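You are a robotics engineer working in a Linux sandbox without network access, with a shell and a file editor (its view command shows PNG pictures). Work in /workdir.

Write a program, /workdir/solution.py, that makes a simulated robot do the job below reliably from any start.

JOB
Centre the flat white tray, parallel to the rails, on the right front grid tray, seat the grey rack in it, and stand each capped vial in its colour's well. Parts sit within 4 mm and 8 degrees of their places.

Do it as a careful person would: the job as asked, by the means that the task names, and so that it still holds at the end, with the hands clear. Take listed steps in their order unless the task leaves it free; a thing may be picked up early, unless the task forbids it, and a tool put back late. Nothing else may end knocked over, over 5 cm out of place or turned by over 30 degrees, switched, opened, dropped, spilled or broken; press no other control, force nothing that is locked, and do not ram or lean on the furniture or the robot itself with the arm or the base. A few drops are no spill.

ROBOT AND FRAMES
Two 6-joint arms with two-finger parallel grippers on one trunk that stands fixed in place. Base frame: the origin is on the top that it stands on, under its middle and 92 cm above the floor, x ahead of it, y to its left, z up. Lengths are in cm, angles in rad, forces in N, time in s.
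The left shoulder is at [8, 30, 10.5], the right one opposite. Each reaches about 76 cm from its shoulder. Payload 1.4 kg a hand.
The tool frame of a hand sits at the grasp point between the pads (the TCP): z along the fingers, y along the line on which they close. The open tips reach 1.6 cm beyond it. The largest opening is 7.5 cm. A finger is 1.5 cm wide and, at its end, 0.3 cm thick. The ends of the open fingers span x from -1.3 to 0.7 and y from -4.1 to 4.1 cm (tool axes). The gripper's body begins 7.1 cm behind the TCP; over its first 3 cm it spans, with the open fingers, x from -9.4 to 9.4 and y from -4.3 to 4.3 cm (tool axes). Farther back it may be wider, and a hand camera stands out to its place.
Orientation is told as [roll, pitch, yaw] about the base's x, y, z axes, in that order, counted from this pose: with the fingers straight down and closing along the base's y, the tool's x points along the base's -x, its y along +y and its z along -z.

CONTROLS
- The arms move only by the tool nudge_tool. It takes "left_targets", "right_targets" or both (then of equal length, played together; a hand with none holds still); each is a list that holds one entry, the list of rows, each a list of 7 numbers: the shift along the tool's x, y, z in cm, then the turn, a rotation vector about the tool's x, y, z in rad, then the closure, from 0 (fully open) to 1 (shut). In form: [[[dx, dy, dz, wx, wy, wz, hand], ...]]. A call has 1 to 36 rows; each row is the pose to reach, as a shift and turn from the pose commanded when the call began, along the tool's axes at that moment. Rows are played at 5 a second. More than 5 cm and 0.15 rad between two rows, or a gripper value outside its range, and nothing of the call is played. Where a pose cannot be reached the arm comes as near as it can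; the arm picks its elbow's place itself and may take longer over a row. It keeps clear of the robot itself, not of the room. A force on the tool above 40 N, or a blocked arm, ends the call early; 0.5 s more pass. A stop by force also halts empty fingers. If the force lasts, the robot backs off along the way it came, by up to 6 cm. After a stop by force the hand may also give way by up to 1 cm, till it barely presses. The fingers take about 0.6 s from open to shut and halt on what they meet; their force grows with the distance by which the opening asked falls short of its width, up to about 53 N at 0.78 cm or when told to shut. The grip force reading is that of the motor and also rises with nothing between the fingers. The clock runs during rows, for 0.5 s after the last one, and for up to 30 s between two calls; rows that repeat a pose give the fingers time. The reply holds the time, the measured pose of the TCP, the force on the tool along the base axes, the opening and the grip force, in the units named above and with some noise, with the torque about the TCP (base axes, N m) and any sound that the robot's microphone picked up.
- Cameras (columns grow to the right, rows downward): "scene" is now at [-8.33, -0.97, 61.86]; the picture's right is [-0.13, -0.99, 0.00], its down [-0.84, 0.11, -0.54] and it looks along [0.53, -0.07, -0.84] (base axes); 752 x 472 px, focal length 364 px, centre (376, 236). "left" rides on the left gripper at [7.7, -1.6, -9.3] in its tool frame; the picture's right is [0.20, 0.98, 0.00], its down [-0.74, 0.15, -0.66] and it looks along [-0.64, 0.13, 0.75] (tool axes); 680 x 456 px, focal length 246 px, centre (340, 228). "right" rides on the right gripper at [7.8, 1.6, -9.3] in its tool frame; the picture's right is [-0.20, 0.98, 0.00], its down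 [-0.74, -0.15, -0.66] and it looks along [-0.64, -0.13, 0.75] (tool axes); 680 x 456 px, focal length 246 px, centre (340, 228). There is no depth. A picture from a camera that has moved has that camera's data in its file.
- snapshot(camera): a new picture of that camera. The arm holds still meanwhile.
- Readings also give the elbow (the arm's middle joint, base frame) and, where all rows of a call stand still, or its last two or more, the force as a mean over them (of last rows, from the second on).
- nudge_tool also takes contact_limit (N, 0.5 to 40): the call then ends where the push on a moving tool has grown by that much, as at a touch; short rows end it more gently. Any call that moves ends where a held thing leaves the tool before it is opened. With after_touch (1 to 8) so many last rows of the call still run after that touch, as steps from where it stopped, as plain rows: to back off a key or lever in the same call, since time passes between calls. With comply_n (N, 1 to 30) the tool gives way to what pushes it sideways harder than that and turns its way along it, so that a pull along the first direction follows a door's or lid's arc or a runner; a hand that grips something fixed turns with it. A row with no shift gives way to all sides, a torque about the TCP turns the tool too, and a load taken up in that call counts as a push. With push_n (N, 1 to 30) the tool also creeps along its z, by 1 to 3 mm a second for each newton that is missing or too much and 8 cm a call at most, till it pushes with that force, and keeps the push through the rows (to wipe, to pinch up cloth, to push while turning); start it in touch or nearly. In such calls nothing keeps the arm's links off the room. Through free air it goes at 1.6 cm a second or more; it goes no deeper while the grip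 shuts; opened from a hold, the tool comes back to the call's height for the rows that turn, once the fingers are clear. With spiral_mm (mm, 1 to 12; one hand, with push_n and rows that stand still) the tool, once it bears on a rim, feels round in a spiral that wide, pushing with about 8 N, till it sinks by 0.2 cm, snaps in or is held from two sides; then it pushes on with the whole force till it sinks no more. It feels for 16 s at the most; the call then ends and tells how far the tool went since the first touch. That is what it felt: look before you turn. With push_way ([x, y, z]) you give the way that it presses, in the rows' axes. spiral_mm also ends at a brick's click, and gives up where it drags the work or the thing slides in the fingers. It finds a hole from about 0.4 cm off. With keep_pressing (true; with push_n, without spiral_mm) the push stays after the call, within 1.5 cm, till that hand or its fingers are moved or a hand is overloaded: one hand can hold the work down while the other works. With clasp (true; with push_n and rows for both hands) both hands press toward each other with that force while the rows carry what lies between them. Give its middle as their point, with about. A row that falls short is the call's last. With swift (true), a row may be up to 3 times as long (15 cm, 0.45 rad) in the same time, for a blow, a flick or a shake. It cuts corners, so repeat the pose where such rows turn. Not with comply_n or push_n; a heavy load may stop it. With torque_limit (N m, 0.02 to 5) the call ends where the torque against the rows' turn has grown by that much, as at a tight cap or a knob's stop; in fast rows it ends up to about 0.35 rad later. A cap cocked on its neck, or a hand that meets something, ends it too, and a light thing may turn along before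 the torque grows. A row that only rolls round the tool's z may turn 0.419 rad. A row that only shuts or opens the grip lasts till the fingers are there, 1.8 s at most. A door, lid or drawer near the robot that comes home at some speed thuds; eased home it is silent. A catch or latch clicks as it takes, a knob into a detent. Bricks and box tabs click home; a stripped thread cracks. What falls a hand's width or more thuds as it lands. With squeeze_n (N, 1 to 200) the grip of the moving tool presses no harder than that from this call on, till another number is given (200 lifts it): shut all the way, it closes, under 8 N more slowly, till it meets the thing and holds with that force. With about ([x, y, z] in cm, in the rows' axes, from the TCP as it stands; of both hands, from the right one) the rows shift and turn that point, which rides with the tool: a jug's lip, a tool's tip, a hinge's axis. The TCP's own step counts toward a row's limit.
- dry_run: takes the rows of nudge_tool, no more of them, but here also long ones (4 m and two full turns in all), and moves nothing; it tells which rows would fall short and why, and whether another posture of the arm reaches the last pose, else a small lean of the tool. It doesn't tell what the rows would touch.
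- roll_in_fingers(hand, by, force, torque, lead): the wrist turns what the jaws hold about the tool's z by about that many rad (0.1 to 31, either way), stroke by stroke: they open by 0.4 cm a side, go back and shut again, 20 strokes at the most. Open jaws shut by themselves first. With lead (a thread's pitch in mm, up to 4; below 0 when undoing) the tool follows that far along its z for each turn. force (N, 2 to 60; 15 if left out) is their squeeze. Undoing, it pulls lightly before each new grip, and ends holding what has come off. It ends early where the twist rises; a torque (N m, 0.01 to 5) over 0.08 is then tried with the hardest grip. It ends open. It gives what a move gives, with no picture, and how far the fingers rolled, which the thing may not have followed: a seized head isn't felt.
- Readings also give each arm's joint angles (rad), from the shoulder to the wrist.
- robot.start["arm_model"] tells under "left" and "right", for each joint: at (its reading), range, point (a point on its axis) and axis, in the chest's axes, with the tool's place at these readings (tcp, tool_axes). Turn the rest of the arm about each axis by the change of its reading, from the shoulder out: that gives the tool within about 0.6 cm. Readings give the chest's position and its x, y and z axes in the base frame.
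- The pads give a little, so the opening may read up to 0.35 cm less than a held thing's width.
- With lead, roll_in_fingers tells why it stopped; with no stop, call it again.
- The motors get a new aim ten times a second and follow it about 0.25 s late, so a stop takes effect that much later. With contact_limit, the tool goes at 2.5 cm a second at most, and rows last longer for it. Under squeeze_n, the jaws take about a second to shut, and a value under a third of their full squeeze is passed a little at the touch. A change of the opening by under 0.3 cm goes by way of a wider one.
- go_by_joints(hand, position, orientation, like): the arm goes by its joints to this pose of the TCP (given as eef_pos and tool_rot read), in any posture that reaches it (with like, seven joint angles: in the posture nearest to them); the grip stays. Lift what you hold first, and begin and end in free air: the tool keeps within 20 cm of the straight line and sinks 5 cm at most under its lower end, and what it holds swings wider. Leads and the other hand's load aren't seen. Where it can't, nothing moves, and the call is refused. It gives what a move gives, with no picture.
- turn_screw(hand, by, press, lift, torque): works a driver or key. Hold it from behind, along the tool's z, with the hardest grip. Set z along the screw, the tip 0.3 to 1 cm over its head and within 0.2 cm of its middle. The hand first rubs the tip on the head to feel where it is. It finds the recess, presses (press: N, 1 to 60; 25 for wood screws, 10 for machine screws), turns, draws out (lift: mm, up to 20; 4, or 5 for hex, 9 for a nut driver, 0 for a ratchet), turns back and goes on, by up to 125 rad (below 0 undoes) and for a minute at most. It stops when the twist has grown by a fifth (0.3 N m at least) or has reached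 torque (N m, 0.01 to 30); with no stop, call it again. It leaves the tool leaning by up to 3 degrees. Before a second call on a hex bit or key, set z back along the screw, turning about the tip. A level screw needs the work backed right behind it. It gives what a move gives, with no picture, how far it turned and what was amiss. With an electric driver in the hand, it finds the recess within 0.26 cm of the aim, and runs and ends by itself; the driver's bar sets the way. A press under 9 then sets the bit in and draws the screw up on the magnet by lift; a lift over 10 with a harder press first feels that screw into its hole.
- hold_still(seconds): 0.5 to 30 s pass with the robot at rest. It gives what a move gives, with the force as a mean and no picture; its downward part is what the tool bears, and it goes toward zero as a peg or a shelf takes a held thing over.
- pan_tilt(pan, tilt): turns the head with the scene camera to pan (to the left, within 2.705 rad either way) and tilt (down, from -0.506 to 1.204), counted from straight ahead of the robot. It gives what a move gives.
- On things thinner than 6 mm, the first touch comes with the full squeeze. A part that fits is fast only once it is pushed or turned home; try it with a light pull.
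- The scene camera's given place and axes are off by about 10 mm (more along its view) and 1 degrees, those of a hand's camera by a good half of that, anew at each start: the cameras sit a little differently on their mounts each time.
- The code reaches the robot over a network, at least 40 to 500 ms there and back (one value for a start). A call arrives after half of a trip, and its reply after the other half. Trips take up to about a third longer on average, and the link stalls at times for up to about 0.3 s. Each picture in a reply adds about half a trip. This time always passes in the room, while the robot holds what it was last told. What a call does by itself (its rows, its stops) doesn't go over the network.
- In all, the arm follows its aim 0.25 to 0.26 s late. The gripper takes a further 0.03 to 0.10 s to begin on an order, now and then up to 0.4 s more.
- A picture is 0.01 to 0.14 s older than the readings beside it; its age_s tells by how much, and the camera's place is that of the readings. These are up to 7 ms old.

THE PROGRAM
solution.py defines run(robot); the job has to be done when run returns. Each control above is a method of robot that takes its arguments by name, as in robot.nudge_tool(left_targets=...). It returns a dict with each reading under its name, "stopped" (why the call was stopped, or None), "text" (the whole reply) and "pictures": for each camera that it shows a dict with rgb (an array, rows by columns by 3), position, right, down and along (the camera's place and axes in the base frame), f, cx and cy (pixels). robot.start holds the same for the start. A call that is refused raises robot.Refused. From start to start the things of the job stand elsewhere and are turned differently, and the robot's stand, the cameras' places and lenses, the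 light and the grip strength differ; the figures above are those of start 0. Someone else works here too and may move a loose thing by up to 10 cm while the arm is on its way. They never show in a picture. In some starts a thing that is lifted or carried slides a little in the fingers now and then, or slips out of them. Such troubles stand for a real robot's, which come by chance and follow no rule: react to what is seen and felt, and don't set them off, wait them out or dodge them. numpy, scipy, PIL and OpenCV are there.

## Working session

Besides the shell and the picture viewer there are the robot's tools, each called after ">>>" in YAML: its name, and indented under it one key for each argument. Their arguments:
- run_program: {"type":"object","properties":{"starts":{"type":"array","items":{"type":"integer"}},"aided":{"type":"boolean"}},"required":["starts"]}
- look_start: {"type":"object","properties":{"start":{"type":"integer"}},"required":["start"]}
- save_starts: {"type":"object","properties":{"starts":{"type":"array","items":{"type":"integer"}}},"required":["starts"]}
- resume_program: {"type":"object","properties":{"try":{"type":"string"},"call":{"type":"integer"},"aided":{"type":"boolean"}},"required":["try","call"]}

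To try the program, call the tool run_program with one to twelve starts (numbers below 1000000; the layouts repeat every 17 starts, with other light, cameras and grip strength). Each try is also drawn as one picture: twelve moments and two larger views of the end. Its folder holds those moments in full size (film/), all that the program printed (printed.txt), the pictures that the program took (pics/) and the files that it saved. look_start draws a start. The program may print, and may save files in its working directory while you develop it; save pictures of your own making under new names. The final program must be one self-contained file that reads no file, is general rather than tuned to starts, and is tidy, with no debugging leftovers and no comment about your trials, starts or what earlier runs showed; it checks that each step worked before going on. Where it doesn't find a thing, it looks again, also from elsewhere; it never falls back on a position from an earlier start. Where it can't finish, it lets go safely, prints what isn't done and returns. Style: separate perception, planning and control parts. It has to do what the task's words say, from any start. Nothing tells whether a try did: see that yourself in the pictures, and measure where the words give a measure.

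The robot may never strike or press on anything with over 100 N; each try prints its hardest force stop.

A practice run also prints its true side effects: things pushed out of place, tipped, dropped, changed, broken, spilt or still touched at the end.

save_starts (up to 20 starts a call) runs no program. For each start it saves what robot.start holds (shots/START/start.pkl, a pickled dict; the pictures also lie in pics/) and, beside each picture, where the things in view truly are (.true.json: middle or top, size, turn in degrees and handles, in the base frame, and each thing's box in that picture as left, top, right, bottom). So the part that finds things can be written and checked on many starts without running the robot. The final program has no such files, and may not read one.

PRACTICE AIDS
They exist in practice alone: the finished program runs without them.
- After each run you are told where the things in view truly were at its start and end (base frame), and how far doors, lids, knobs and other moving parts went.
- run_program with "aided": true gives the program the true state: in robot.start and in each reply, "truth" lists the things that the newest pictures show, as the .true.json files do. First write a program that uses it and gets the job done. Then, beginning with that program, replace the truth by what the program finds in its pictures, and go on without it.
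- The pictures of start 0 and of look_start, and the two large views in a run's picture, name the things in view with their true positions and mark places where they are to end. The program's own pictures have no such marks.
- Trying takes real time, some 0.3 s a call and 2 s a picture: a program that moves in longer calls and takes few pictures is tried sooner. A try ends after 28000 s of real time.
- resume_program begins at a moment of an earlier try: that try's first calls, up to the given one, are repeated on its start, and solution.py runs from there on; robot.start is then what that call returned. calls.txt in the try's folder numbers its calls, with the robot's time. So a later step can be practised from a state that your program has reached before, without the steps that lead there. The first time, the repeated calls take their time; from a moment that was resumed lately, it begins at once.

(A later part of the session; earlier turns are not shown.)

```bash
cd /workdir/dev; ls; wc -l parts/*.py; cat build.sh; cat parts/a_head.py parts/c_geom.py
```

```text
build.sh
ed.py
exp1.py
exp2.py
exp3.py
fits_008.pkl
fits_010.pkl
fits_011.pkl
fits_012_start3.pkl
fits_012_start4.pkl
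fits_012_start7.pkl
fits_013_start1.pkl
fits_013_start10.pkl
fits_013_start14.pkl
fits_013_start4.pkl
fits_013_start8.pkl
fixes.pkl
kin.py
mont.py
moves_013_start1.pkl
moves_013_start10.pkl
moves_013_start14.pkl
moves_013_start4.pkl
moves_013_start8.pkl
parts
pic.py
rec.py
replay.py
sol.py
t1.py
t10.py
t11.py
t12.py
t13.py
t14.py
t15.py
t16.py
t17.py
t18.py
t19.py
t2.py
t20.py
t21.py
t22.py
t23.py
t24.py
t25.py
t26.py
t27.py
t28.py
t3.py
t4.py
t5.py
t6.py
t7.py
t8.py
t9.py
util.py
v0.py
views3.pkl
   57 parts/a_head.py
  119 parts/c_geom.py
  178 parts/d_view.py
  105 parts/e_grid.py
  165 parts/f_things.py
  226 parts/g_world.py
   97 parts/h_model.py
  192 parts/i_plan.py
  171 parts/k_arm.py
  290 parts/m_job.py
 1600 total
#!/bin/bash
cd /workdir/dev; cat parts/*.py > sol.py
if [ "$1" = dev ]; then cat sol.py rec.py > ../solution.py; elif [ "$1" = final ]; then cp sol.py ../solution.py; fi
"""Set the white tray on the right front grid tray, seat the rack in it and stand the vials in their wells.

Lengths are in cm and angles in rad. Poses are 4 x 4 matrices in the station frame, unless named otherwise. That frame
lies at bench level under the middle of the right front grid tray, with y along the rails and z up. A thing's own
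frame lies in the middle of its foot, with y along its length.

The parts of this file: shapes and geometry, perception, planning, control, and the job's steps.
"""
import contextlib
import functools
import itertools
from collections import namedtuple

import cv2
import numpy as np
from scipy.optimize import linear_sum_assignment
from scipy.spatial import ConvexHull
from scipy.spatial.transform import Rotation

# ======================================================================================================
# Shapes and geometry
# ======================================================================================================

UP = np.array([0.0, 0.0, 1.0])
FINGERS_DOWN = np.diag([-1.0, 1.0, -1.0])
FULL_OPENING = 7.5
GRIPPER_CENTRE, WRIST_POINT = (-4.4, 0, -9), (-4.4, 0, -16.5)

# The free stretch of the bench, between the rails, the control panel and the equipment at its left end.
BENCH_X, BENCH_Y = (-55, -15.5), (-43, 75)
PANEL_TOP = 10

GRID_TOP = 2.8
GRID_HALF = np.array([11.6, 11.0])
GRID_HOLE_RADIUS = 1.43
GRID_PITCH = np.array([3.645, 3.245, 0])
GRID_HOLES = np.array([GRID_PITCH * (i - 2, j - 2.5, 0) + GRID_TOP * UP for i in range(5) for j in range(6)])

TRAY_HALF, TRAY_INNER_HALF, TRAY_POCKET_HALF = (4.7, 16.1), (3.7, 15.1), (2.65, 14.05)
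TRAY_TOP, TRAY_LEDGE, TRAY_FLOOR = 1.8, 1.1, 0.48

RACK_HALF, RACK_TOP = (2.35, 13.7), 2.4
RING_RADII = (1.44, 2.05)
WELL_DEPTH = 1.6
HUES = {"red": 1, "orange": 27, "yellow": 52, "green": 135, "blue": 222, "purple": 265}
WELLS = {colour: np.array([0, 4.5 * (2.5 - i), RACK_TOP]) for i, colour in enumerate(HUES)}

VIAL_RADIUS, VIAL_TOP = 1.25, 5.25
CAP_MIDDLE = 5.1

# The opaque pieces of a vial: its coloured cap, the crimp below that, and the pale cake at its bottom.
Drum = namedtuple("Drum", "radius low high")
CAP, CRIMP, CAKE = Drum(1.14, 4.99, 5.21), Drum(1.03, 4.3, 4.99), Drum(1.11, 0.14, 1.24)

# An upright box, grown sideways by a radius.
Solid = namedtuple("Solid", "pose half top radius")


class Trouble(Exception):
    """A step did not go as planned."""


def turn(vector):
    return cv2.Rodrigues(np.array(vector, float))[0]


def turn_vector(matrix):
    return Rotation.from_matrix(matrix[:3, :3]).as_rotvec()


def true_axes(rows):
    """The rotation nearest to three rounded axes."""
    return Rotation.from_matrix(np.transpose(rows)).as_matrix()


def pose(position=(0, 0, 0), axes=np.eye(3)):
    matrix = np.eye(4)
    matrix[:3, :3], matrix[:3, 3] = axes, position
    return matrix


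def flat_pose(x, y, z, yaw):
    return pose((x, y, z), turn(yaw * UP))


def inverse(frame):
    return pose(-frame[:3, :3].T @ frame[:3, 3], frame[:3, :3].T)


def apply(frame, points):
    return np.asarray(points, float) @ frame[:3, :3].T + frame[:3, 3]


def moved(frame, change):
    """The frame shifted by change[:3] and turned about its own origin by change[3:], along the outer axes."""
    return pose(frame[:3, 3] + change[:3], turn(change[3:]) @ frame[:3, :3])


def offset(change):
    return pose(change[:3], turn(change[3:]))


def change_between(start, end):
    return np.r_[end[:3, 3] - start[:3, 3], turn_vector(end[:3, :3] @ start[:3, :3].T)]


def gap(start, end, lever=8.0):
    """How far two poses lie apart; their turn counts as seen at the end of a lever."""
    change = change_between(start, end)
    return max(length(change[:3]), lever * length(change[3:]))


def raised(frame, height):
    return pose(frame[:3, 3] + height * UP, frame[:3, :3])


def at_height(frame, height):
    return raised(frame, height - frame[2, 3])


def yaw_of(frame):
    return np.arctan2(-frame[0, 1], frame[1, 1])


def lean_of(frame):
    return np.arccos(np.clip(frame[2, 2], -1, 1))


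def wrapped(angle, period=2 * np.pi):
    return (angle + period / 2) % period - period / 2


def length(vectors):
    return np.linalg.norm(vectors, axis=-1)


def unit(vectors):
    return vectors / (length(vectors)[..., None] + 1e-12)


def compass(count):
    angles = (np.arange(count) + 0.5) * 2 * np.pi / count
    return np.c_[np.cos(angles), np.sin(angles), np.zeros(count)]


def solve(residuals, start, spread, rounds=3, robust=2.0):
    """Robust least squares of residuals given in units of their noise, with a prior of zero +- spread on the
    unknowns. Returns the unknowns and the information that the residuals alone give on them."""
    x = np.array(start, float)
    prior = np.diag(1 / np.square(spread))
    for _ in range(rounds):
        r = residuals(x)
        slopes = np.stack([(residuals(x + step) - r) / 1e-5 for step in 1e-5 * np.eye(len(x))], 1)
        weighted = slopes.T / (1 + (r / robust) ** 2)
        information = weighted @ slopes
        x -= np.linalg.solve(information + prior, weighted @ r + prior @ x)
    return x, information


def box(half, top):
    return np.array(list(itertools.product((-half[0], half[0]), (-half[1], half[1]), (0, top))), float)


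def cylinder(radius, low, high):
    return np.concatenate([radius * compass(10) + height * UP for height in (low, high)])


def gripper_hulls(opening):
    """Corners of the convex pieces of the fingers and the gripper's body, in the tool frame."""
    sections = [(1.6, -0.7, 0.72, 0.23), (-1.3, -2.7, 0.87, 0.64), (-5.4, -5.6, 1.07, 2.15), (-7.1, -9.4, 1.15, 2.2)]
    rings = [[(x, opening / 2 + y, z) for x in (far, near) for y in (0, thickness)]
             for z, far, near, thickness in sections]
    fingers = [np.array(a + b) * (1, side, 1) for a, b in zip(rings, rings[1:]) for side in (-1, 1)]
    return fingers + [np.array(list(itertools.product((-9.4, 1.1), (-5.5, 5.5), (-6.7, -11))))]
```

```bash
cd /workdir/dev; cat parts/d_view.py parts/e_grid.py
```

```text
# ======================================================================================================
# Perception
# ======================================================================================================

def sample(image, pixels):
    """Interpolated values of an image at a two-dimensional array of pixels."""
    pixels = np.clip(pixels, -9999, 9999).astype(np.float32)
    return cv2.remap(image, pixels[..., 0], pixels[..., 1], cv2.INTER_LINEAR, borderMode=cv2.BORDER_REPLICATE)


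def peaks(score, size, least):
    """Rows and columns of the local maxima of a score, best first."""
    found = np.argwhere((score >= cv2.dilate(score, np.ones((size, size)))) & (score > least))
    return found[np.argsort(-score[tuple(found.T)])]


class View:
    """A picture and the pose of its camera."""

    def __init__(self, picture):
        self.rgb = cv2.GaussianBlur(np.asarray(picture["rgb"], np.float32), (0, 0), 0.6)
        self.grey = self.rgb.mean(2)
        lit = (self.grey > 70) & (self.rgb.max(2) < 245)
        if lit.any():
            self.rgb /= np.median(self.rgb[lit] / self.grey[lit, None], 0)
        self.hsv = cv2.cvtColor(self.rgb, cv2.COLOR_RGB2HSV)
        self.gripper, self.covered = [], np.zeros(self.grey.shape, np.uint8)
        self.camera = pose(picture["position"], true_axes([picture["right"], picture["down"], picture["along"]]))
        self.focal = picture["f"]
        self.centre = np.array([picture["cx"], picture["cy"]]) - 0.5

    @property
    def eye(self):
        return self.camera[:3, 3]

    def tint(self, colour):
        """How far each pixel departs from grey toward this colour."""
        return self.rgb @ np.cos(np.radians(HUES[colour] - np.array([0, 120, 240]))).astype(np.float32)

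    def vivid(self):
        chroma = self.hsv[..., 1] * self.hsv[..., 2]
        return chroma > np.clip(0.27 * self.hsv[..., 2], 24, 40)

    def coloured(self, colour):
        slack = 15 if HUES[colour] < 90 else 21
        return self.vivid() & (abs(wrapped(self.hsv[..., 0] - HUES[colour], 360)) < slack)

    def project(self, points):
        local = apply(inverse(self.camera), points)
        return local[..., :2] / np.maximum(local[..., 2:], 0.05) * self.focal + self.centre

    def rays(self, pixels):
        slopes = (np.asarray(pixels, float) - self.centre) / self.focal
        return unit(np.concatenate([slopes, np.ones_like(slopes[..., :1])], -1) @ self.camera[:3, :3].T)

    def on_level(self, pixels, height, frame=np.eye(4)):
        """Where the rays through these pixels meet the plane z = height of a frame, in that frame."""
        eye, rays = apply(inverse(frame), self.eye), self.rays(pixels) @ frame[:3, :3]
        return eye + rays * (height - eye[2]) / np.minimum(rays[..., 2:], -0.01)

    def frames(self, pixels, margin):
        """Which pixels lie in the picture."""
        return ((pixels >= margin) & (pixels < np.array(self.grey.shape[::-1]) - margin)).all(-1)

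    def hides(self, points, bodies):
        """Which points lie in or behind one of the convex bodies, each given by its corners."""
        hidden = np.zeros(len(points), bool)
        for faces in (ConvexHull(corners).equations for corners in bodies):
            rates = (points - self.eye) @ faces[:, :3].T + 1e-12
            shares = (0.12 - faces @ np.r_[self.eye, 1]) / rates
            hidden |= np.where(rates < 0, shares, 0).max(1) < np.where(rates > 0, shares, 1).min(1)
        return hidden

    def shows(self, points, bodies=()):
        """Which points lie in the picture, hidden neither by the gripper nor by these bodies."""
        return self.frames(self.project(points), 4) & ~self.hides(points, self.gripper + list(bodies))

    def set_gripper(self, bodies):
        self.gripper, self.covered = bodies, np.zeros_like(self.covered)
        for corners in bodies:
            ahead = corners[(corners - self.eye) @ self.camera[:3, 2] > 0.5]
            cv2.fillConvexPoly(self.covered, cv2.convexHull(self.project(ahead).round().astype(np.int32)), 1)
        self.covered = cv2.dilate(self.covered, np.ones((7, 7)))

    def move_by(self, frame):
        self.camera, self.gripper = frame @ self.camera, [apply(frame, corners) for corners in self.gripper]

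    def from_above(self, image, frame, half, cell):
        """An image of this view laid on the xy plane of a frame, where it is valid, and the points of its cells."""
        x, y = np.meshgrid(np.arange(-half[0], half[0], cell), np.arange(-half[1], half[1], cell), indexing="ij")
        points = apply(frame, np.stack([x, y, np.zeros_like(x)], -1))
        pixels = self.project(points)
        valid = self.frames(pixels, 0) & (sample(self.covered, pixels) == 0)
        return sample(image.astype(np.float32), pixels), valid, points


def outline(points, along, brighter):
    """Samples of an edge. Each is three points: on the edge, a little along it, a little to its brighter side."""
    return np.stack(np.broadcast_arrays(points, points + 0.02 * along, points + 0.02 * brighter), -2).reshape(-1, 3, 3)


def circles(centres, radius, count, outward=1):
    ways = compass(count)
    return outline(np.reshape(centres, (-1, 1, 3)) + radius * ways, np.cross(UP, ways), outward * ways)


def edge_profiles(image, pixels, reach):
    """Cuts across a projected outline: its normals, the offsets along them, and the image's values there."""
    along = unit(pixels[:, 1] - pixels[:, 0])
    normals = np.c_[along[:, 1], -along[:, 0]]
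    normals *= np.where(((pixels[:, 2] - pixels[:, 0]) * normals).sum(1) < 0, -1, 1)[:, None]
    offsets = np.arange(-reach - 1.5, reach + 1.6, 0.5)
    return normals, offsets, sample(image, pixels[:, :1] + normals[:, None] * offsets[:, None])


def steepest_rise(offsets, profiles):
    """For each profile the offset and height of its clearest rise, favouring those near the middle. In colour, a
    change of any kind counts as a rise."""
    rise = profiles[:, 4:] - profiles[:, :-4]
    rise = rise if rise.ndim == 2 else length(rise)
    before, here, after, offsets = rise[:, :-2], rise[:, 1:-1], rise[:, 2:], offsets[3:-3]
    heights = np.where((here >= before) & (here > after), here, 0)
    best = np.arange(len(here)), (heights * (1 - 0.5 * (offsets / offsets[-1]) ** 2)).argmax(1)
    bend = np.minimum(before[best] + after[best] - 2 * here[best], -1e-6)
    return offsets[best[1]] + np.clip(0.25 * (before[best] - after[best]) / bend, -0.25, 0.25), heights[best]


Edges = namedtuple("Edges", "points pixels normals sought")
Fit = namedtuple("Fit", "pose information agreeing share")

# A pose, and by how much it may be shifted along and turned about the axes of a frame that rides on it.
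Belief = namedtuple("Belief", "pose spread about", defaults=[np.eye(4)])


def find_edges(view, image, model, frame, reach, least, bodies=()):
    """Match a model's outline at this pose to rises in an image within reach pixels, except behind the bodies."""
    model = model[view.shows(apply(frame, model[:, 0]), bodies)]
    if not len(model):
        return Edges(np.zeros((0, 3)), np.zeros((0, 2)), np.zeros((0, 2)), 0)
    pixels = view.project(apply(frame, model))
    normals, offsets, profiles = edge_profiles(image, pixels, reach)
    shifts, heights = steepest_rise(offsets, profiles)
    found = heights > least
    return Edges(model[found, 0], (pixels[:, 0] + normals * shifts[:, None])[found], normals[found], len(model))


def joined(groups):
    points, pixels, normals, sought = zip(*groups)
    return Edges(np.concatenate(points), np.concatenate(pixels), np.concatenate(normals), sum(sought))


def misses(view, edges, frame):
    """By how many pixels the model at this pose misses its edges."""
    return ((view.project(apply(frame, edges.points)) - edges.pixels) * edges.normals).sum(1)


def fit_pose(view, edges_at, belief, reaches):
    """Refine a belief on the edges that edges_at(pose, reach) finds."""
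    def frame(x):
        return belief.pose @ belief.about @ offset(x) @ inverse(belief.about)

    change = np.zeros(6)
    for reach in reaches:
        edges = edges_at(frame(change), reach)
        change, information = solve(lambda x: misses(view, edges, frame(x)), change, belief.spread, robust=0.3 * reach)
    agreeing = int((abs(misses(view, edges, frame(change))) < 0.9).sum())
    return Fit(frame(change), information, agreeing, agreeing / max(edges.sought, 1))


def resting(shift, yaw):
    """The spread of the pose of a thing that rests on a level support."""
    return np.array([shift, shift, 0.1, 0.006, 0.006, yaw])


def loose(shift, angle):
    return np.repeat([shift, angle], 3)


# --- Grid trays ---------------------------------------------------------------------------------------

def grid_template(cell):
    """How a grid tray looks from above."""
    x, y = np.meshgrid(*[np.arange(-(half // cell), half // cell + 1) * cell for half in GRID_HALF], indexing="ij")
    to_hole = length(np.stack([x, y], -1)[:, :, None] - GRID_HOLES[:, :2]).min(-1)
    notches = (abs(x) > 9.9) & (abs(y) < 2.8) | (abs(y) > 10.1) & (abs(x) < 3.3)
    return cv2.GaussianBlur(((to_hole > GRID_HOLE_RADIUS) & ~notches).astype(np.float32), (0, 0), 0.3 / cell)


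def find_grids(view, cell=0.2):
    """Rough poses of the empty grid trays, in the robot's frame: the right front one first, or none at all."""
    template = grid_template(cell)

    def search(yaw):
        image, _, points = view.from_above(view.grey, flat_pose(55, 0, GRID_TOP, yaw), (42, 75), cell)
        score = cv2.matchTemplate(image, template, cv2.TM_CCOEFF_NORMED)
        return [(score[tuple(at)], flat_pose(*points[tuple(at + np.array(template.shape) // 2)][:2], 0, yaw))
                for at in peaks(score, int(36 / cell), 0.4)]

    def merit(yaw):
        return sum(score for score, _ in search(yaw)[:2])

    yaw = max(np.radians(np.arange(-30, 31, 3)), key=merit)
    yaw = max(yaw + np.radians(np.arange(-2, 2.1, 0.5)), key=merit)
    grids = [grid for _, grid in search(yaw)]
    places = np.reshape([turn(-yaw * UP) @ grid[:3, 3] for grid in grids], (-1, 3))
    front = [i for i, place in enumerate(places) if place[0] < places[:, 0].min() + GRID_HALF[0]]
    if len(front) < 2:
        return []
    distances = length(places - places[min(front, key=lambda i: places[i, 1])])
    return [grids[i] for i in np.argsort(distances) if distances[i] < 40]


def hole_marks(view, cell=0.15):
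    """Pixels of what looks like the middle of a grid tray's hole, nearest to the camera first."""
    image, valid, points = view.from_above(view.grey, pose(GRID_TOP * UP), (38, 38), cell)
    x, y = np.mgrid[-12:13, -12:13] * cell
    disc = cv2.GaussianBlur((np.hypot(x, y) > GRID_HOLE_RADIUS).astype(np.float32), (0, 0), 1.2)
    score = np.pad(cv2.matchTemplate(image, disc, cv2.TM_CCOEFF_NORMED), 12)
    lightest, darkest = cv2.dilate(image, np.ones((21, 21))), cv2.erode(image, np.ones((21, 21)))
    score *= (cv2.erode(valid.astype(np.uint8), np.ones((11, 11))) > 0) & (lightest > 100) & (lightest - darkest > 25)
    marks = points[tuple(peaks(score, 15, 0.55).T)]
    marks = marks[np.argsort(length(marks - view.eye))]
    return view.project(marks[length(marks - view.eye) < 45])


def match_holes(view, grids, spread):
    """The pose of the station, within spread of where it is believed, that lays the most holes on marks."""
    holes = np.concatenate([apply(grid, GRID_HOLES) for grid in grids])
    marks = hole_marks(view)
    seen = view.on_level(marks, GRID_TOP)

    def distances(frame):
        return length(view.on_level(marks, GRID_TOP, frame)[:, None] - holes)

    def lattice_from(seed):
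        change = np.r_[seed - holes[length(holes - seed).argmin()], 0, 0, 0]
        for radius, slack in ((5.5, 1.1), (11, 0.9), (60, 0.8), (60, 0.4)):
            apart = distances(offset(change))
            used = (apart.min(1) < slack) & (length(seen - seed) < radius)
            matched = holes[apart.argmin(1)[used]]
            change, _ = solve(lambda x: (view.project(apply(offset(x), matched)) - marks[used]).ravel() / 2,
                              change, spread, 2)
        return offset(change)

    def merit(frame):
        near = holes[length(apply(frame, holes) - view.eye) < 42]
        edges = find_edges(view, view.grey, circles(near, GRID_HOLE_RADIUS, 12), frame, 2.5, 12)
        return len(edges.points) - 0.6 * edges.sought - 2 * np.square(change_between(np.eye(4), frame) / spread).sum()

    in_lattice = (abs(length(seen[:, None] - seen) - GRID_PITCH[:2].mean()) < 0.9).sum(1) > 2
    seeds = seen[in_lattice & (distances(np.eye(4)).min(1) < 3)][:18:3]
    lattice = max(map(lattice_from, seeds), key=lambda frame: (distances(frame) < 0.4).sum(), default=np.eye(4))
    return max((lattice @ pose(GRID_PITCH * (i, j, 0)) for i in range(-3, 4) for j in range(-3, 4)), key=merit)


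def fit_grids(view, grids, believed, spread, play, bodies=()):
    """Fit the station's pose to the grid trays' holes, while each further grid tray may shift by about play.
    Returns the fit, or None where too few holes show, and the grid trays' poses in the station."""
    spread = np.r_[spread, np.tile([play, play, play / 30], len(grids) - 1)]
    unknowns = np.zeros(len(spread))

    def layout(x):
        return grids[:1] + [grid @ flat_pose(dx, dy, 0, yaw) for grid, (dx, dy, yaw) in zip(grids[1:], x[6:].reshape(-1, 3))]

    def frames(x):
        return [moved(believed, x[:6]) @ grid for grid in layout(x)]

    def residuals(x):
        return np.concatenate([misses(view, edges, frame) for edges, frame in zip(groups, frames(x))])

    distances = [length(apply(frame, GRID_HOLES) - view.eye) for frame in frames(unknowns)]
    models = [circles(GRID_HOLES[far < max(1.6 * np.min(distances), 32)], GRID_HOLE_RADIUS, 16) for far in distances]
    for reach in (4.5, 3, 2, 1.5):
        groups = [find_edges(view, view.grey, model, frame, reach, 10, bodies)
                  for model, frame in zip(models, frames(unknowns))]
        unknowns, information = solve(residuals, unknowns, spread, robust=0.3 * reach)
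    agreeing = int((abs(residuals(unknowns)) < 0.9).sum())
    others = information[6:, 6:] + np.diag(spread[6:] ** -2.0)
    information = information[:6, :6] - information[:6, 6:] @ np.linalg.solve(others, information[6:, :6])
    fit = Fit(moved(believed, unknowns[:6]), information, agreeing, agreeing / max(joined(groups).sought, 1))
    return (fit, layout(unknowns)) if agreeing > 45 and fit.share > 0.45 else (None, grids)
```

```bash
cd /workdir/dev; cat parts/f_things.py
```

```text
# --- The hand's own fingers ---------------------------------------------------------------------------

def straight_edge(start, end, brighter, count):
    start, end = np.array(start, float), np.array(end, float)
    return outline(np.linspace(start, end, count + 2)[1:-1], unit(end - start), np.array(brighter, float))


def open_fingers_outline():
    y = FULL_OPENING / 2 + 0.03
    finger = np.concatenate([
        straight_edge((0.72, y + 0.23, 1.6), (0.87, y + 0.64, -1.31), (0, 1, 0), 10),
        straight_edge((0.87, y + 0.64, -1.31), (1.07, y + 2.155, -5.4), (0, 1, 0), 20),
        straight_edge((0.72, y, 1.6), (0.72, y + 0.23, 1.6), UP, 3),
        straight_edge((0.72, y, 1.6), (-0.6, y, 1.6), UP, 5),
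        straight_edge((-1.776, y, 0), (-4.172, y, -3.5), (-1, 0, 1), 25)])
    return np.concatenate([finger, finger * (1, -1, 1)]) - 0.08 * UP


def find_mount(views, nominal):
    """A hand camera's true pose in the tool frame, from the open fingers' outline in several pictures, or None."""
    view, image, model = views[0], np.mean([view.grey for view in views], 0), open_fingers_outline()
    tool = view.camera @ inverse(nominal)
    view.set_gripper([])

    def contrast(shift):
        profiles = edge_profiles(image, view.project(apply(tool, model[::2] + shift)), 4)[2]
        return np.tanh((profiles[:, -1] - profiles[:, 0]) / 30).mean()

    shift = np.zeros(3)
    for step, count in ((0.3, 8), (0.1, 4)):
        shift = max(shift + step * np.array(list(itertools.product(range(-count, count + 1), repeat=3))), key=contrast)
    fit = fit_pose(view, lambda frame, reach: find_edges(view, image, model, frame, reach, 8),
                   Belief(tool @ pose(shift), loose(0.6, 0.012)), (8, 5, 3, 2))
    return inverse(fit.pose) @ view.camera if fit.share > 0.6 else None


# --- White tray ---------------------------------------------------------------------------------------

def tray_outline(eye):
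    """The tray's edges that show from this point of its frame: the rim's outside and the walls facing the eye."""
    steps = [(TRAY_HALF, 0.02, TRAY_TOP - 0.03, -1), (TRAY_INNER_HALF, 0, TRAY_TOP - 0.03, 1),
             (TRAY_INNER_HALF, 0, TRAY_LEDGE, -1), (TRAY_POCKET_HALF, 0, TRAY_LEDGE, 1),
             (TRAY_POCKET_HALF, 0, TRAY_FLOOR, -1)]
    lines = []
    for (half, inset, height, brighter), axis, sign in itertools.product(steps, (0, 1), (-1, 1)):
        out, along = sign * np.eye(3)[axis], np.eye(3)[1 - axis] * (half[1 - axis] - 0.7)
        middle = out * (half[axis] - inset) + height * UP
        line = straight_edge(middle - along, middle + along, brighter * out, 14 if axis else 36)
        lines.append(line if half is TRAY_HALF else line[unit(eye - line[:, 0]) @ out < -0.25])
    return np.concatenate(lines)


def fit_tray(view, belief, bodies=(), reaches=(8, 5, 3, 2)):
    def edges_at(frame, reach):
        return find_edges(view, view.grey, tray_outline(apply(inverse(frame), view.eye)), frame, reach, 7, bodies)

    return fit_pose(view, edges_at, belief, reaches)


def tray_guesses(view, centre, half, yaws, cell=0.25):
    """Level poses around a point at which the picture shows a plain bright oblong of the tray's size, best first."""
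    def mean_over(image, size, shift=(0, 0)):
        blurred = cv2.blur(image, (int(size[1] / cell) | 1, int(size[0] / cell) | 1))
        return np.roll(blurred, (-round(shift[0] / cell), -round(shift[1] / cell)), (0, 1))

    (a, b), guesses = TRAY_HALF, []
    for yaw in yaws:
        image, valid, points = view.from_above(view.grey, raised(flat_pose(*centre, yaw), TRAY_TOP),
                                               (half + a, half + b), cell)
        valid = cv2.erode(valid.astype(np.float32), np.ones((5, 5)))
        across, along = [np.tanh((np.roll(image, -2, axis) - np.roll(image, 2, axis)) / 40) * valid for axis in (0, 1)]
        score = sum(-sign * (0.3 * mean_over(across, (0, 2 * b - 2), (sign * a, 0))
                             + 0.2 * mean_over(along, (2 * a - 2, 0), (0, sign * b))) for sign in (-1, 1))
        score -= mean_over((image < 110) * valid + abs(along), (2 * a - 1, 2 * b - 6))
        guesses += [(score[tuple(at)], flat_pose(*points[tuple(at)][:2], centre[2], yaw))
                    for at in peaks(score, 9, 0.1)[:2]]
    return [guess for _, guess in sorted(guesses, key=lambda entry: -entry[0])[:4]]


# --- Rack ---------------------------------------------------------------------------------------------

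def fit_rack(view, belief, bodies=(), reaches=(7, 4, 2.5, 2)):
    rings = [(view.tint(colour), np.r_[circles(well, RING_RADII[0], 24), circles(well, RING_RADII[1], 32, -1)])
             for colour, well in WELLS.items()]

    def edges_at(frame, reach):
        return joined(find_edges(view, tint, ring, frame, reach, 12, bodies) for tint, ring in rings)

    return fit_pose(view, edges_at, belief, reaches)


def rack_guesses(view, centre, half, cell=0.2):
    """The level pose around a point, if any, at which the picture shows the row of coloured rings."""
    radius = np.hypot(*np.mgrid[-12:13, -12:13]) * cell
    ring, hole = (radius > RING_RADII[0]) & (radius < RING_RADII[1]), radius < 0.9
    kernel = (ring / ring.sum() - 0.4 * hole / hole.sum()).astype(np.float32)
    responses = {}
    for colour in HUES:
        image, valid, points = view.from_above(view.coloured(colour), pose(centre + RACK_TOP * UP), (half + 14,) * 2, cell)
        responses[colour] = cv2.filter2D(image * valid, -1, kernel)
    yaws = np.radians(np.arange(-180, 180, 1.5))
    ways = np.c_[-np.sin(yaws), np.cos(yaws)]
    best, best_score = [], 1.2
    for colour, response in responses.items():
        for at in peaks(response, 11, 0.3)[:3]:
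            middles = at - ways * WELLS[colour][1] / cell
            score = sum(sample(responses[other], (middles + ways * well[1] / cell)[None, :, ::-1])[0]
                        for other, well in WELLS.items())
            if score.max() > best_score:
                place = points[0, 0, :2] + cell * middles[score.argmax()]
                best, best_score = [flat_pose(*place, centre[2], yaws[score.argmax()])], score.max()
    return best


# --- Vials --------------------------------------------------------------------------------------------

def rims(drum, eye, count):
    """Of a drum's two rims as seen from a point: what shows of them, and the part of that on its silhouette."""
    ways = np.tile(compass(count), (2, 1))
    both = circles([drum.low * UP, drum.high * UP], drum.radius, count, -1)
    side_shows = ((eye - both[:, 0]) * ways).sum(1) > 0
    face_shows = np.repeat([eye[2] < drum.low, eye[2] > drum.high], count)
    return both[side_shows | face_shows], both[side_shows != face_shows]


def fit_vial(view, colour, belief, bodies=(), reaches=(7, 4, 2.5, 2)):
    """Fit a vial, first by its cap's colour and then by all its rims."""
    tint, tones = view.tint(colour), 16 * np.sqrt(view.rgb + 10)

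    def edges_at(frame, reach):
        eye = apply(inverse(frame), view.eye)
        groups = [find_edges(view, tint, rims(CAP, eye, 40)[1], frame, reach, 6, bodies)]
        if reach < 5:
            head, crimp = apply(frame, cylinder(CAP.radius, CRIMP.low, CAP.high)), rims(CRIMP, eye, 28)[0]
            groups += [find_edges(view, tones, crimp[crimp[:, 0, 2] < CRIMP.high], frame, reach, 7, bodies),
                       find_edges(view, tones, rims(CAKE, eye, 28)[0], frame, reach, 7, [head, *bodies])]
        return joined(groups)

    return fit_pose(view, edges_at, belief, reaches)


Patch = namedtuple("Patch", "pixel place area hue")


def patches(view, mask, height, bodies=()):
    """A mask's patches beside the bodies, with the place and the area that they would have at this height."""
    count, labels, stats, middles = cv2.connectedComponentsWithStats(mask.astype(np.uint8))
    found = []
    for label in np.flatnonzero((stats[:, 4] >= 8) & (np.arange(count) > 0) & view.shows(view.on_level(middles, 0), bodies)):
        place, beside, below = view.on_level(middles[label] + [[0, 0], [1, 0], [0, 1]], height)
        hue = np.median(wrapped(view.hsv[..., 0][labels == label] - 150, 360)) + 150
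        found.append(Patch(middles[label], place, stats[label, 4] * length(np.cross(beside - place, below - place)), hue))
    return found


def find_caps(view, bodies):
    """Poses of the vials that stand on the bench, by colour, from an overview."""
    caps = [patch for patch in patches(view, view.vivid(), CAP_MIDDLE, bodies) if 1.2 < patch.area < 10
            and BENCH_X[0] < patch.place[0] < -GRID_HALF[0] and BENCH_Y[0] < patch.place[1] < BENCH_Y[1]]
    off_hue = np.reshape([abs(cap.hue - hue) for cap in caps for hue in HUES.values()], (-1, len(HUES)))
    doubt = np.reshape([0.1 * abs(cap.place[1] - 10) + 2 * abs(cap.area - 5) for cap in caps], (-1, 1))
    pairs = zip(*linear_sum_assignment(np.where(off_hue < 20, off_hue + doubt, 100)))
    return {list(HUES)[j]: pose(caps[i].place - CAP_MIDDLE * UP) for i, j in pairs if off_hue[i, j] < 20}
```

```bash
cd /workdir/dev; cat parts/g_world.py
```

```text
# --- What is known of the station ---------------------------------------------------------------------

class Thing:
    """A part of the job: its shape, where it belongs on its support, and where it was last seen."""

    radius = 0.0
    least_agreeing = 40
    close_spread = resting(0.2, 0.02)
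    held_spread = np.array([0.3, 0.05, 0.3, 0.04, 0.1, 0.02])

    def __init__(self, name, support, place):
        self.name, self.support, self.place = name, support, pose(place)
        self.pose, self.placed, self.tries = None, False, 0

    def supports(self):
        return [self.support] + self.support.supports() if self.support else []

    def is_due(self):
        return all(support.placed for support in self.supports())

    def goal(self):
        return self.support.pose @ self.place if self.support else self.place

    def solid(self):
        return Solid(self.pose, self.half, self.top, self.radius)

    def corners(self):
        return box(self.half, self.top)

    def alike(self, other):
        """Of the poses that look the same as the thing's own, the one nearest to another."""
        return self.pose

    def shift_from(self, other):
        return gap(self.alike(other), other, 5)

    def sits(self, tolerance):
        change = change_between(self.goal(), self.alike(self.goal()))
        return length(change[:2]) < tolerance and abs(change[2]) < 0.35 and length(change[3:]) < 0.05

    def trusts(self, fit):
        return fit.share >= 0.4 and fit.agreeing >= self.least_agreeing


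class Tray(Thing):
    """From close by, little shows where the tray lies along its own length."""

    half, top = TRAY_HALF, TRAY_TOP
    close_spread = Thing.close_spread * (1, 0.01, 1, 1, 1, 1)
    held_spread = np.array([0.003, 0.02, 0.003, 0.02, 0.02, 0.01])

    def fit(self, *arguments):
        return fit_tray(*arguments)

    def guesses(self, view, centre, half, bodies):
        rough = tray_guesses(view, centre, half, np.radians(np.arange(-45, 46, 3)))
        return [guess @ pose((0, along, 0)) for guess in rough for along in (0, -1.2, 1.2)]


class Rack(Thing):
    half, top = RACK_HALF, RACK_TOP

    def fit(self, *arguments):
        return fit_rack(*arguments)

    def guesses(self, view, centre, half, bodies):
        return rack_guesses(view, centre, half)


class Vial(Thing):
    half, top, radius = (0, 0), VIAL_TOP, VIAL_RADIUS
    least_agreeing = 25
    held_spread = np.array([0.2, 0.01, 0.2, 0.003, 0.1, 0.003])

    def __init__(self, colour, rack):
        super().__init__(f"{colour} vial", rack, WELLS[colour] - WELL_DEPTH * UP)
        self.colour = colour

    def corners(self):
        return cylinder(VIAL_RADIUS, 0, VIAL_TOP)

    def alike(self, other):
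        return self.pose @ flat_pose(0, 0, 0, yaw_of(inverse(self.pose) @ other))

    def fit(self, view, *arguments):
        return fit_vial(view, self.colour, *arguments)

    def guesses(self, view, centre, half, bodies):
        caps = patches(view, view.coloured(self.colour), centre[2] + CAP_MIDDLE, bodies)
        return [pose(cap.place - CAP_MIDDLE * UP) for cap in caps
                if 1.5 < cap.area < 10 and length(cap.place[:2] - centre[:2]) < half]


class Station:
    """The grid trays and the job's things."""

    def __init__(self):
        self.grids = []
        self.tray = Tray("white tray", None, GRID_TOP * UP)
        self.rack = Rack("grey rack", self.tray, TRAY_FLOOR * UP)
        self.vials = [Vial(colour, self.rack) for colour in HUES]
        self.things = [self.tray, self.rack] + self.vials

    def known(self, *left_out):
        return [thing for thing in self.things if thing.pose is not None and thing not in left_out]

    def unplaced(self):
        return [thing for thing in self.things if not (thing.placed and thing.is_due())]

    def next_thing(self, most_tries):
        """The thing to handle next: one that is due, unless another one has to come off it first. Or None."""
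        due = [thing for thing in self.unplaced() if thing.is_due() and thing.tries < most_tries]
        loads = [thing for thing in self.known() if thing.placed and set(due) & set(thing.supports())]
        if loads:
            loads[-1].placed = False
        return loads[-1] if loads else min(due, key=lambda thing: thing.tries, default=None)

    def bodies(self, *left_out):
        """The corners of the things that may hide others."""
        return [apply(thing.pose, thing.corners()) for thing in self.known(*left_out)]

    def found_in(self, view):
        """Find the grid trays in a view given in the robot's frame. Returns that frame's pose in the station as
        this camera has it, or None."""
        grids = find_grids(view)
        if not grids:
            return None
        rough = inverse(grids[0])
        view.camera = rough @ view.camera
        fit, self.grids = fit_grids(view, [rough @ grid for grid in grids], np.eye(4), loose(2, 0.03), 0.6)
        return fit and inverse(fit.pose) @ rough

    def fit(self, view):
        return fit_grids(view, self.grids, np.eye(4), loose(0.3, 0.01), 0.03, self.bodies())[0]

    def pose_in(self, view):
        """The station's own pose as this view has it; as it is believed, where the grid trays do not show."""
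        fit = self.fit(view)
        return fit.pose if fit else np.eye(4)

    def ties(self, view):
        """Correct a view's camera pose by the grid trays in it. Tells whether they show."""
        fit = self.fit(view)
        if fit:
            view.move_by(inverse(fit.pose))
        return fit is not None

    def track(self, view, thing, spread):
        """Refine a thing's pose, known within spread. Tells whether the view shows it there."""
        fit = thing.fit(view, Belief(thing.pose, spread), self.bodies(thing))
        if thing.trusts(fit):
            thing.pose = fit.pose
        return thing.trusts(fit)

    def follow_held(self, view, thing, tool, grip):
        """Set a held thing's pose: as the grip has it, unless the view clearly shows that it has slid."""
        steady, slid = (thing.fit(view, Belief(tool @ inverse(grip), share * thing.held_spread, grip @ pose(UP)),
                                  self.bodies(thing), reaches)
                        for share, reaches in ((0.15, (4, 2.5, 2)), (1, (14, 8, 4, 2.5, 2))))
        best = slid if slid.agreeing > 1.15 * steady.agreeing else steady
        thing.pose = best.pose if thing.trusts(best) else tool @ inverse(grip)

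    def find(self, view, thing, expected, half):
        """The pose of a thing that the view shows resting within half of an expected pose, or None."""
        rack = self.bodies(self.tray, *self.vials)
        fits = [thing.fit(view, Belief(guess, resting(1, 0.05)), self.bodies(thing))
                for guess in [expected] + thing.guesses(view, expected[:3, 3], half, rack)]
        best = max(filter(thing.trusts, fits), key=lambda fit: fit.agreeing * fit.share, default=None)
        return best and best.pose

    def locate(self, view, thing, expected, half):
        """Find a thing and note its pose. Tells whether the view shows it."""
        found = self.find(view, thing, expected, half)
        if found is not None:
            thing.pose = found
        return found is not None

    def notices_moves(self, view, thing):
        """Tell whether another vial has been moved into the neighbourhood of a thing, and note where it stands."""
        for vial in set(self.vials) & set(self.known(thing)):
            found = None if vial.placed else self.find(view, vial, vial.pose, 12)
            if found is not None and gap(found, vial.pose, 0) > 2 and gap(found, thing.pose, 0) < 15:
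                vial.pose = found
                return True
        return False

    def survey(self, view):
        """Look over the whole station for the things whose place is not known."""
        for thing, centre, half in ((self.tray, (0, -20, 0), 25), (self.rack, (-25, 0, 0), 45)):
            if thing.pose is None:
                self.locate(view, thing, pose(centre), half)
        if self.rack.pose is not None:
            caps = find_caps(view, self.bodies(*self.vials))
            for vial in self.vials:
                if vial.pose is None:
                    vial.pose = caps.get(vial.colour)

    def goal_in(self, view, thing):
        """A thing's place as this view has it."""
        if thing.support is not self.rack:
            return self.pose_in(view) @ thing.goal()
        if not (self.track(view, self.rack, loose(0.3, 0.01)) or self.locate(view, self.rack, self.rack.pose, 3)):
            raise Trouble("the rack was not seen in its place")
        return thing.goal()

    def judge(self, view, thing, tolerance):
        """Note whether a thing sits in its place."""
        if not self.locate(view, thing, thing.goal(), 12):
            thing.pose = None
        thing.placed = thing.pose is not None and thing.sits(tolerance)

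    def judge_in_rack(self, view, vial, tolerance):
        self.goal_in(view, vial)
        self.judge(view, vial, tolerance)

    def sighting(self, view, mount, spread):
        """The true pose of the tool that carries this view's camera, and its covariance; or None."""
        fit, self.grids = fit_grids(view, self.grids, match_holes(view, self.grids, spread), loose(1, 0.03), 0.05)
        if fit is None:
            return None
        tool = inverse(fit.pose) @ view.camera @ inverse(mount)
        to_tool = np.eye(6)
        to_tool[:3, 3:] = np.cross(tool[:3, 3], np.eye(3))
        return tool, to_tool @ np.linalg.inv(fit.information + 1e-3 * np.eye(6)) @ to_tool.T
```

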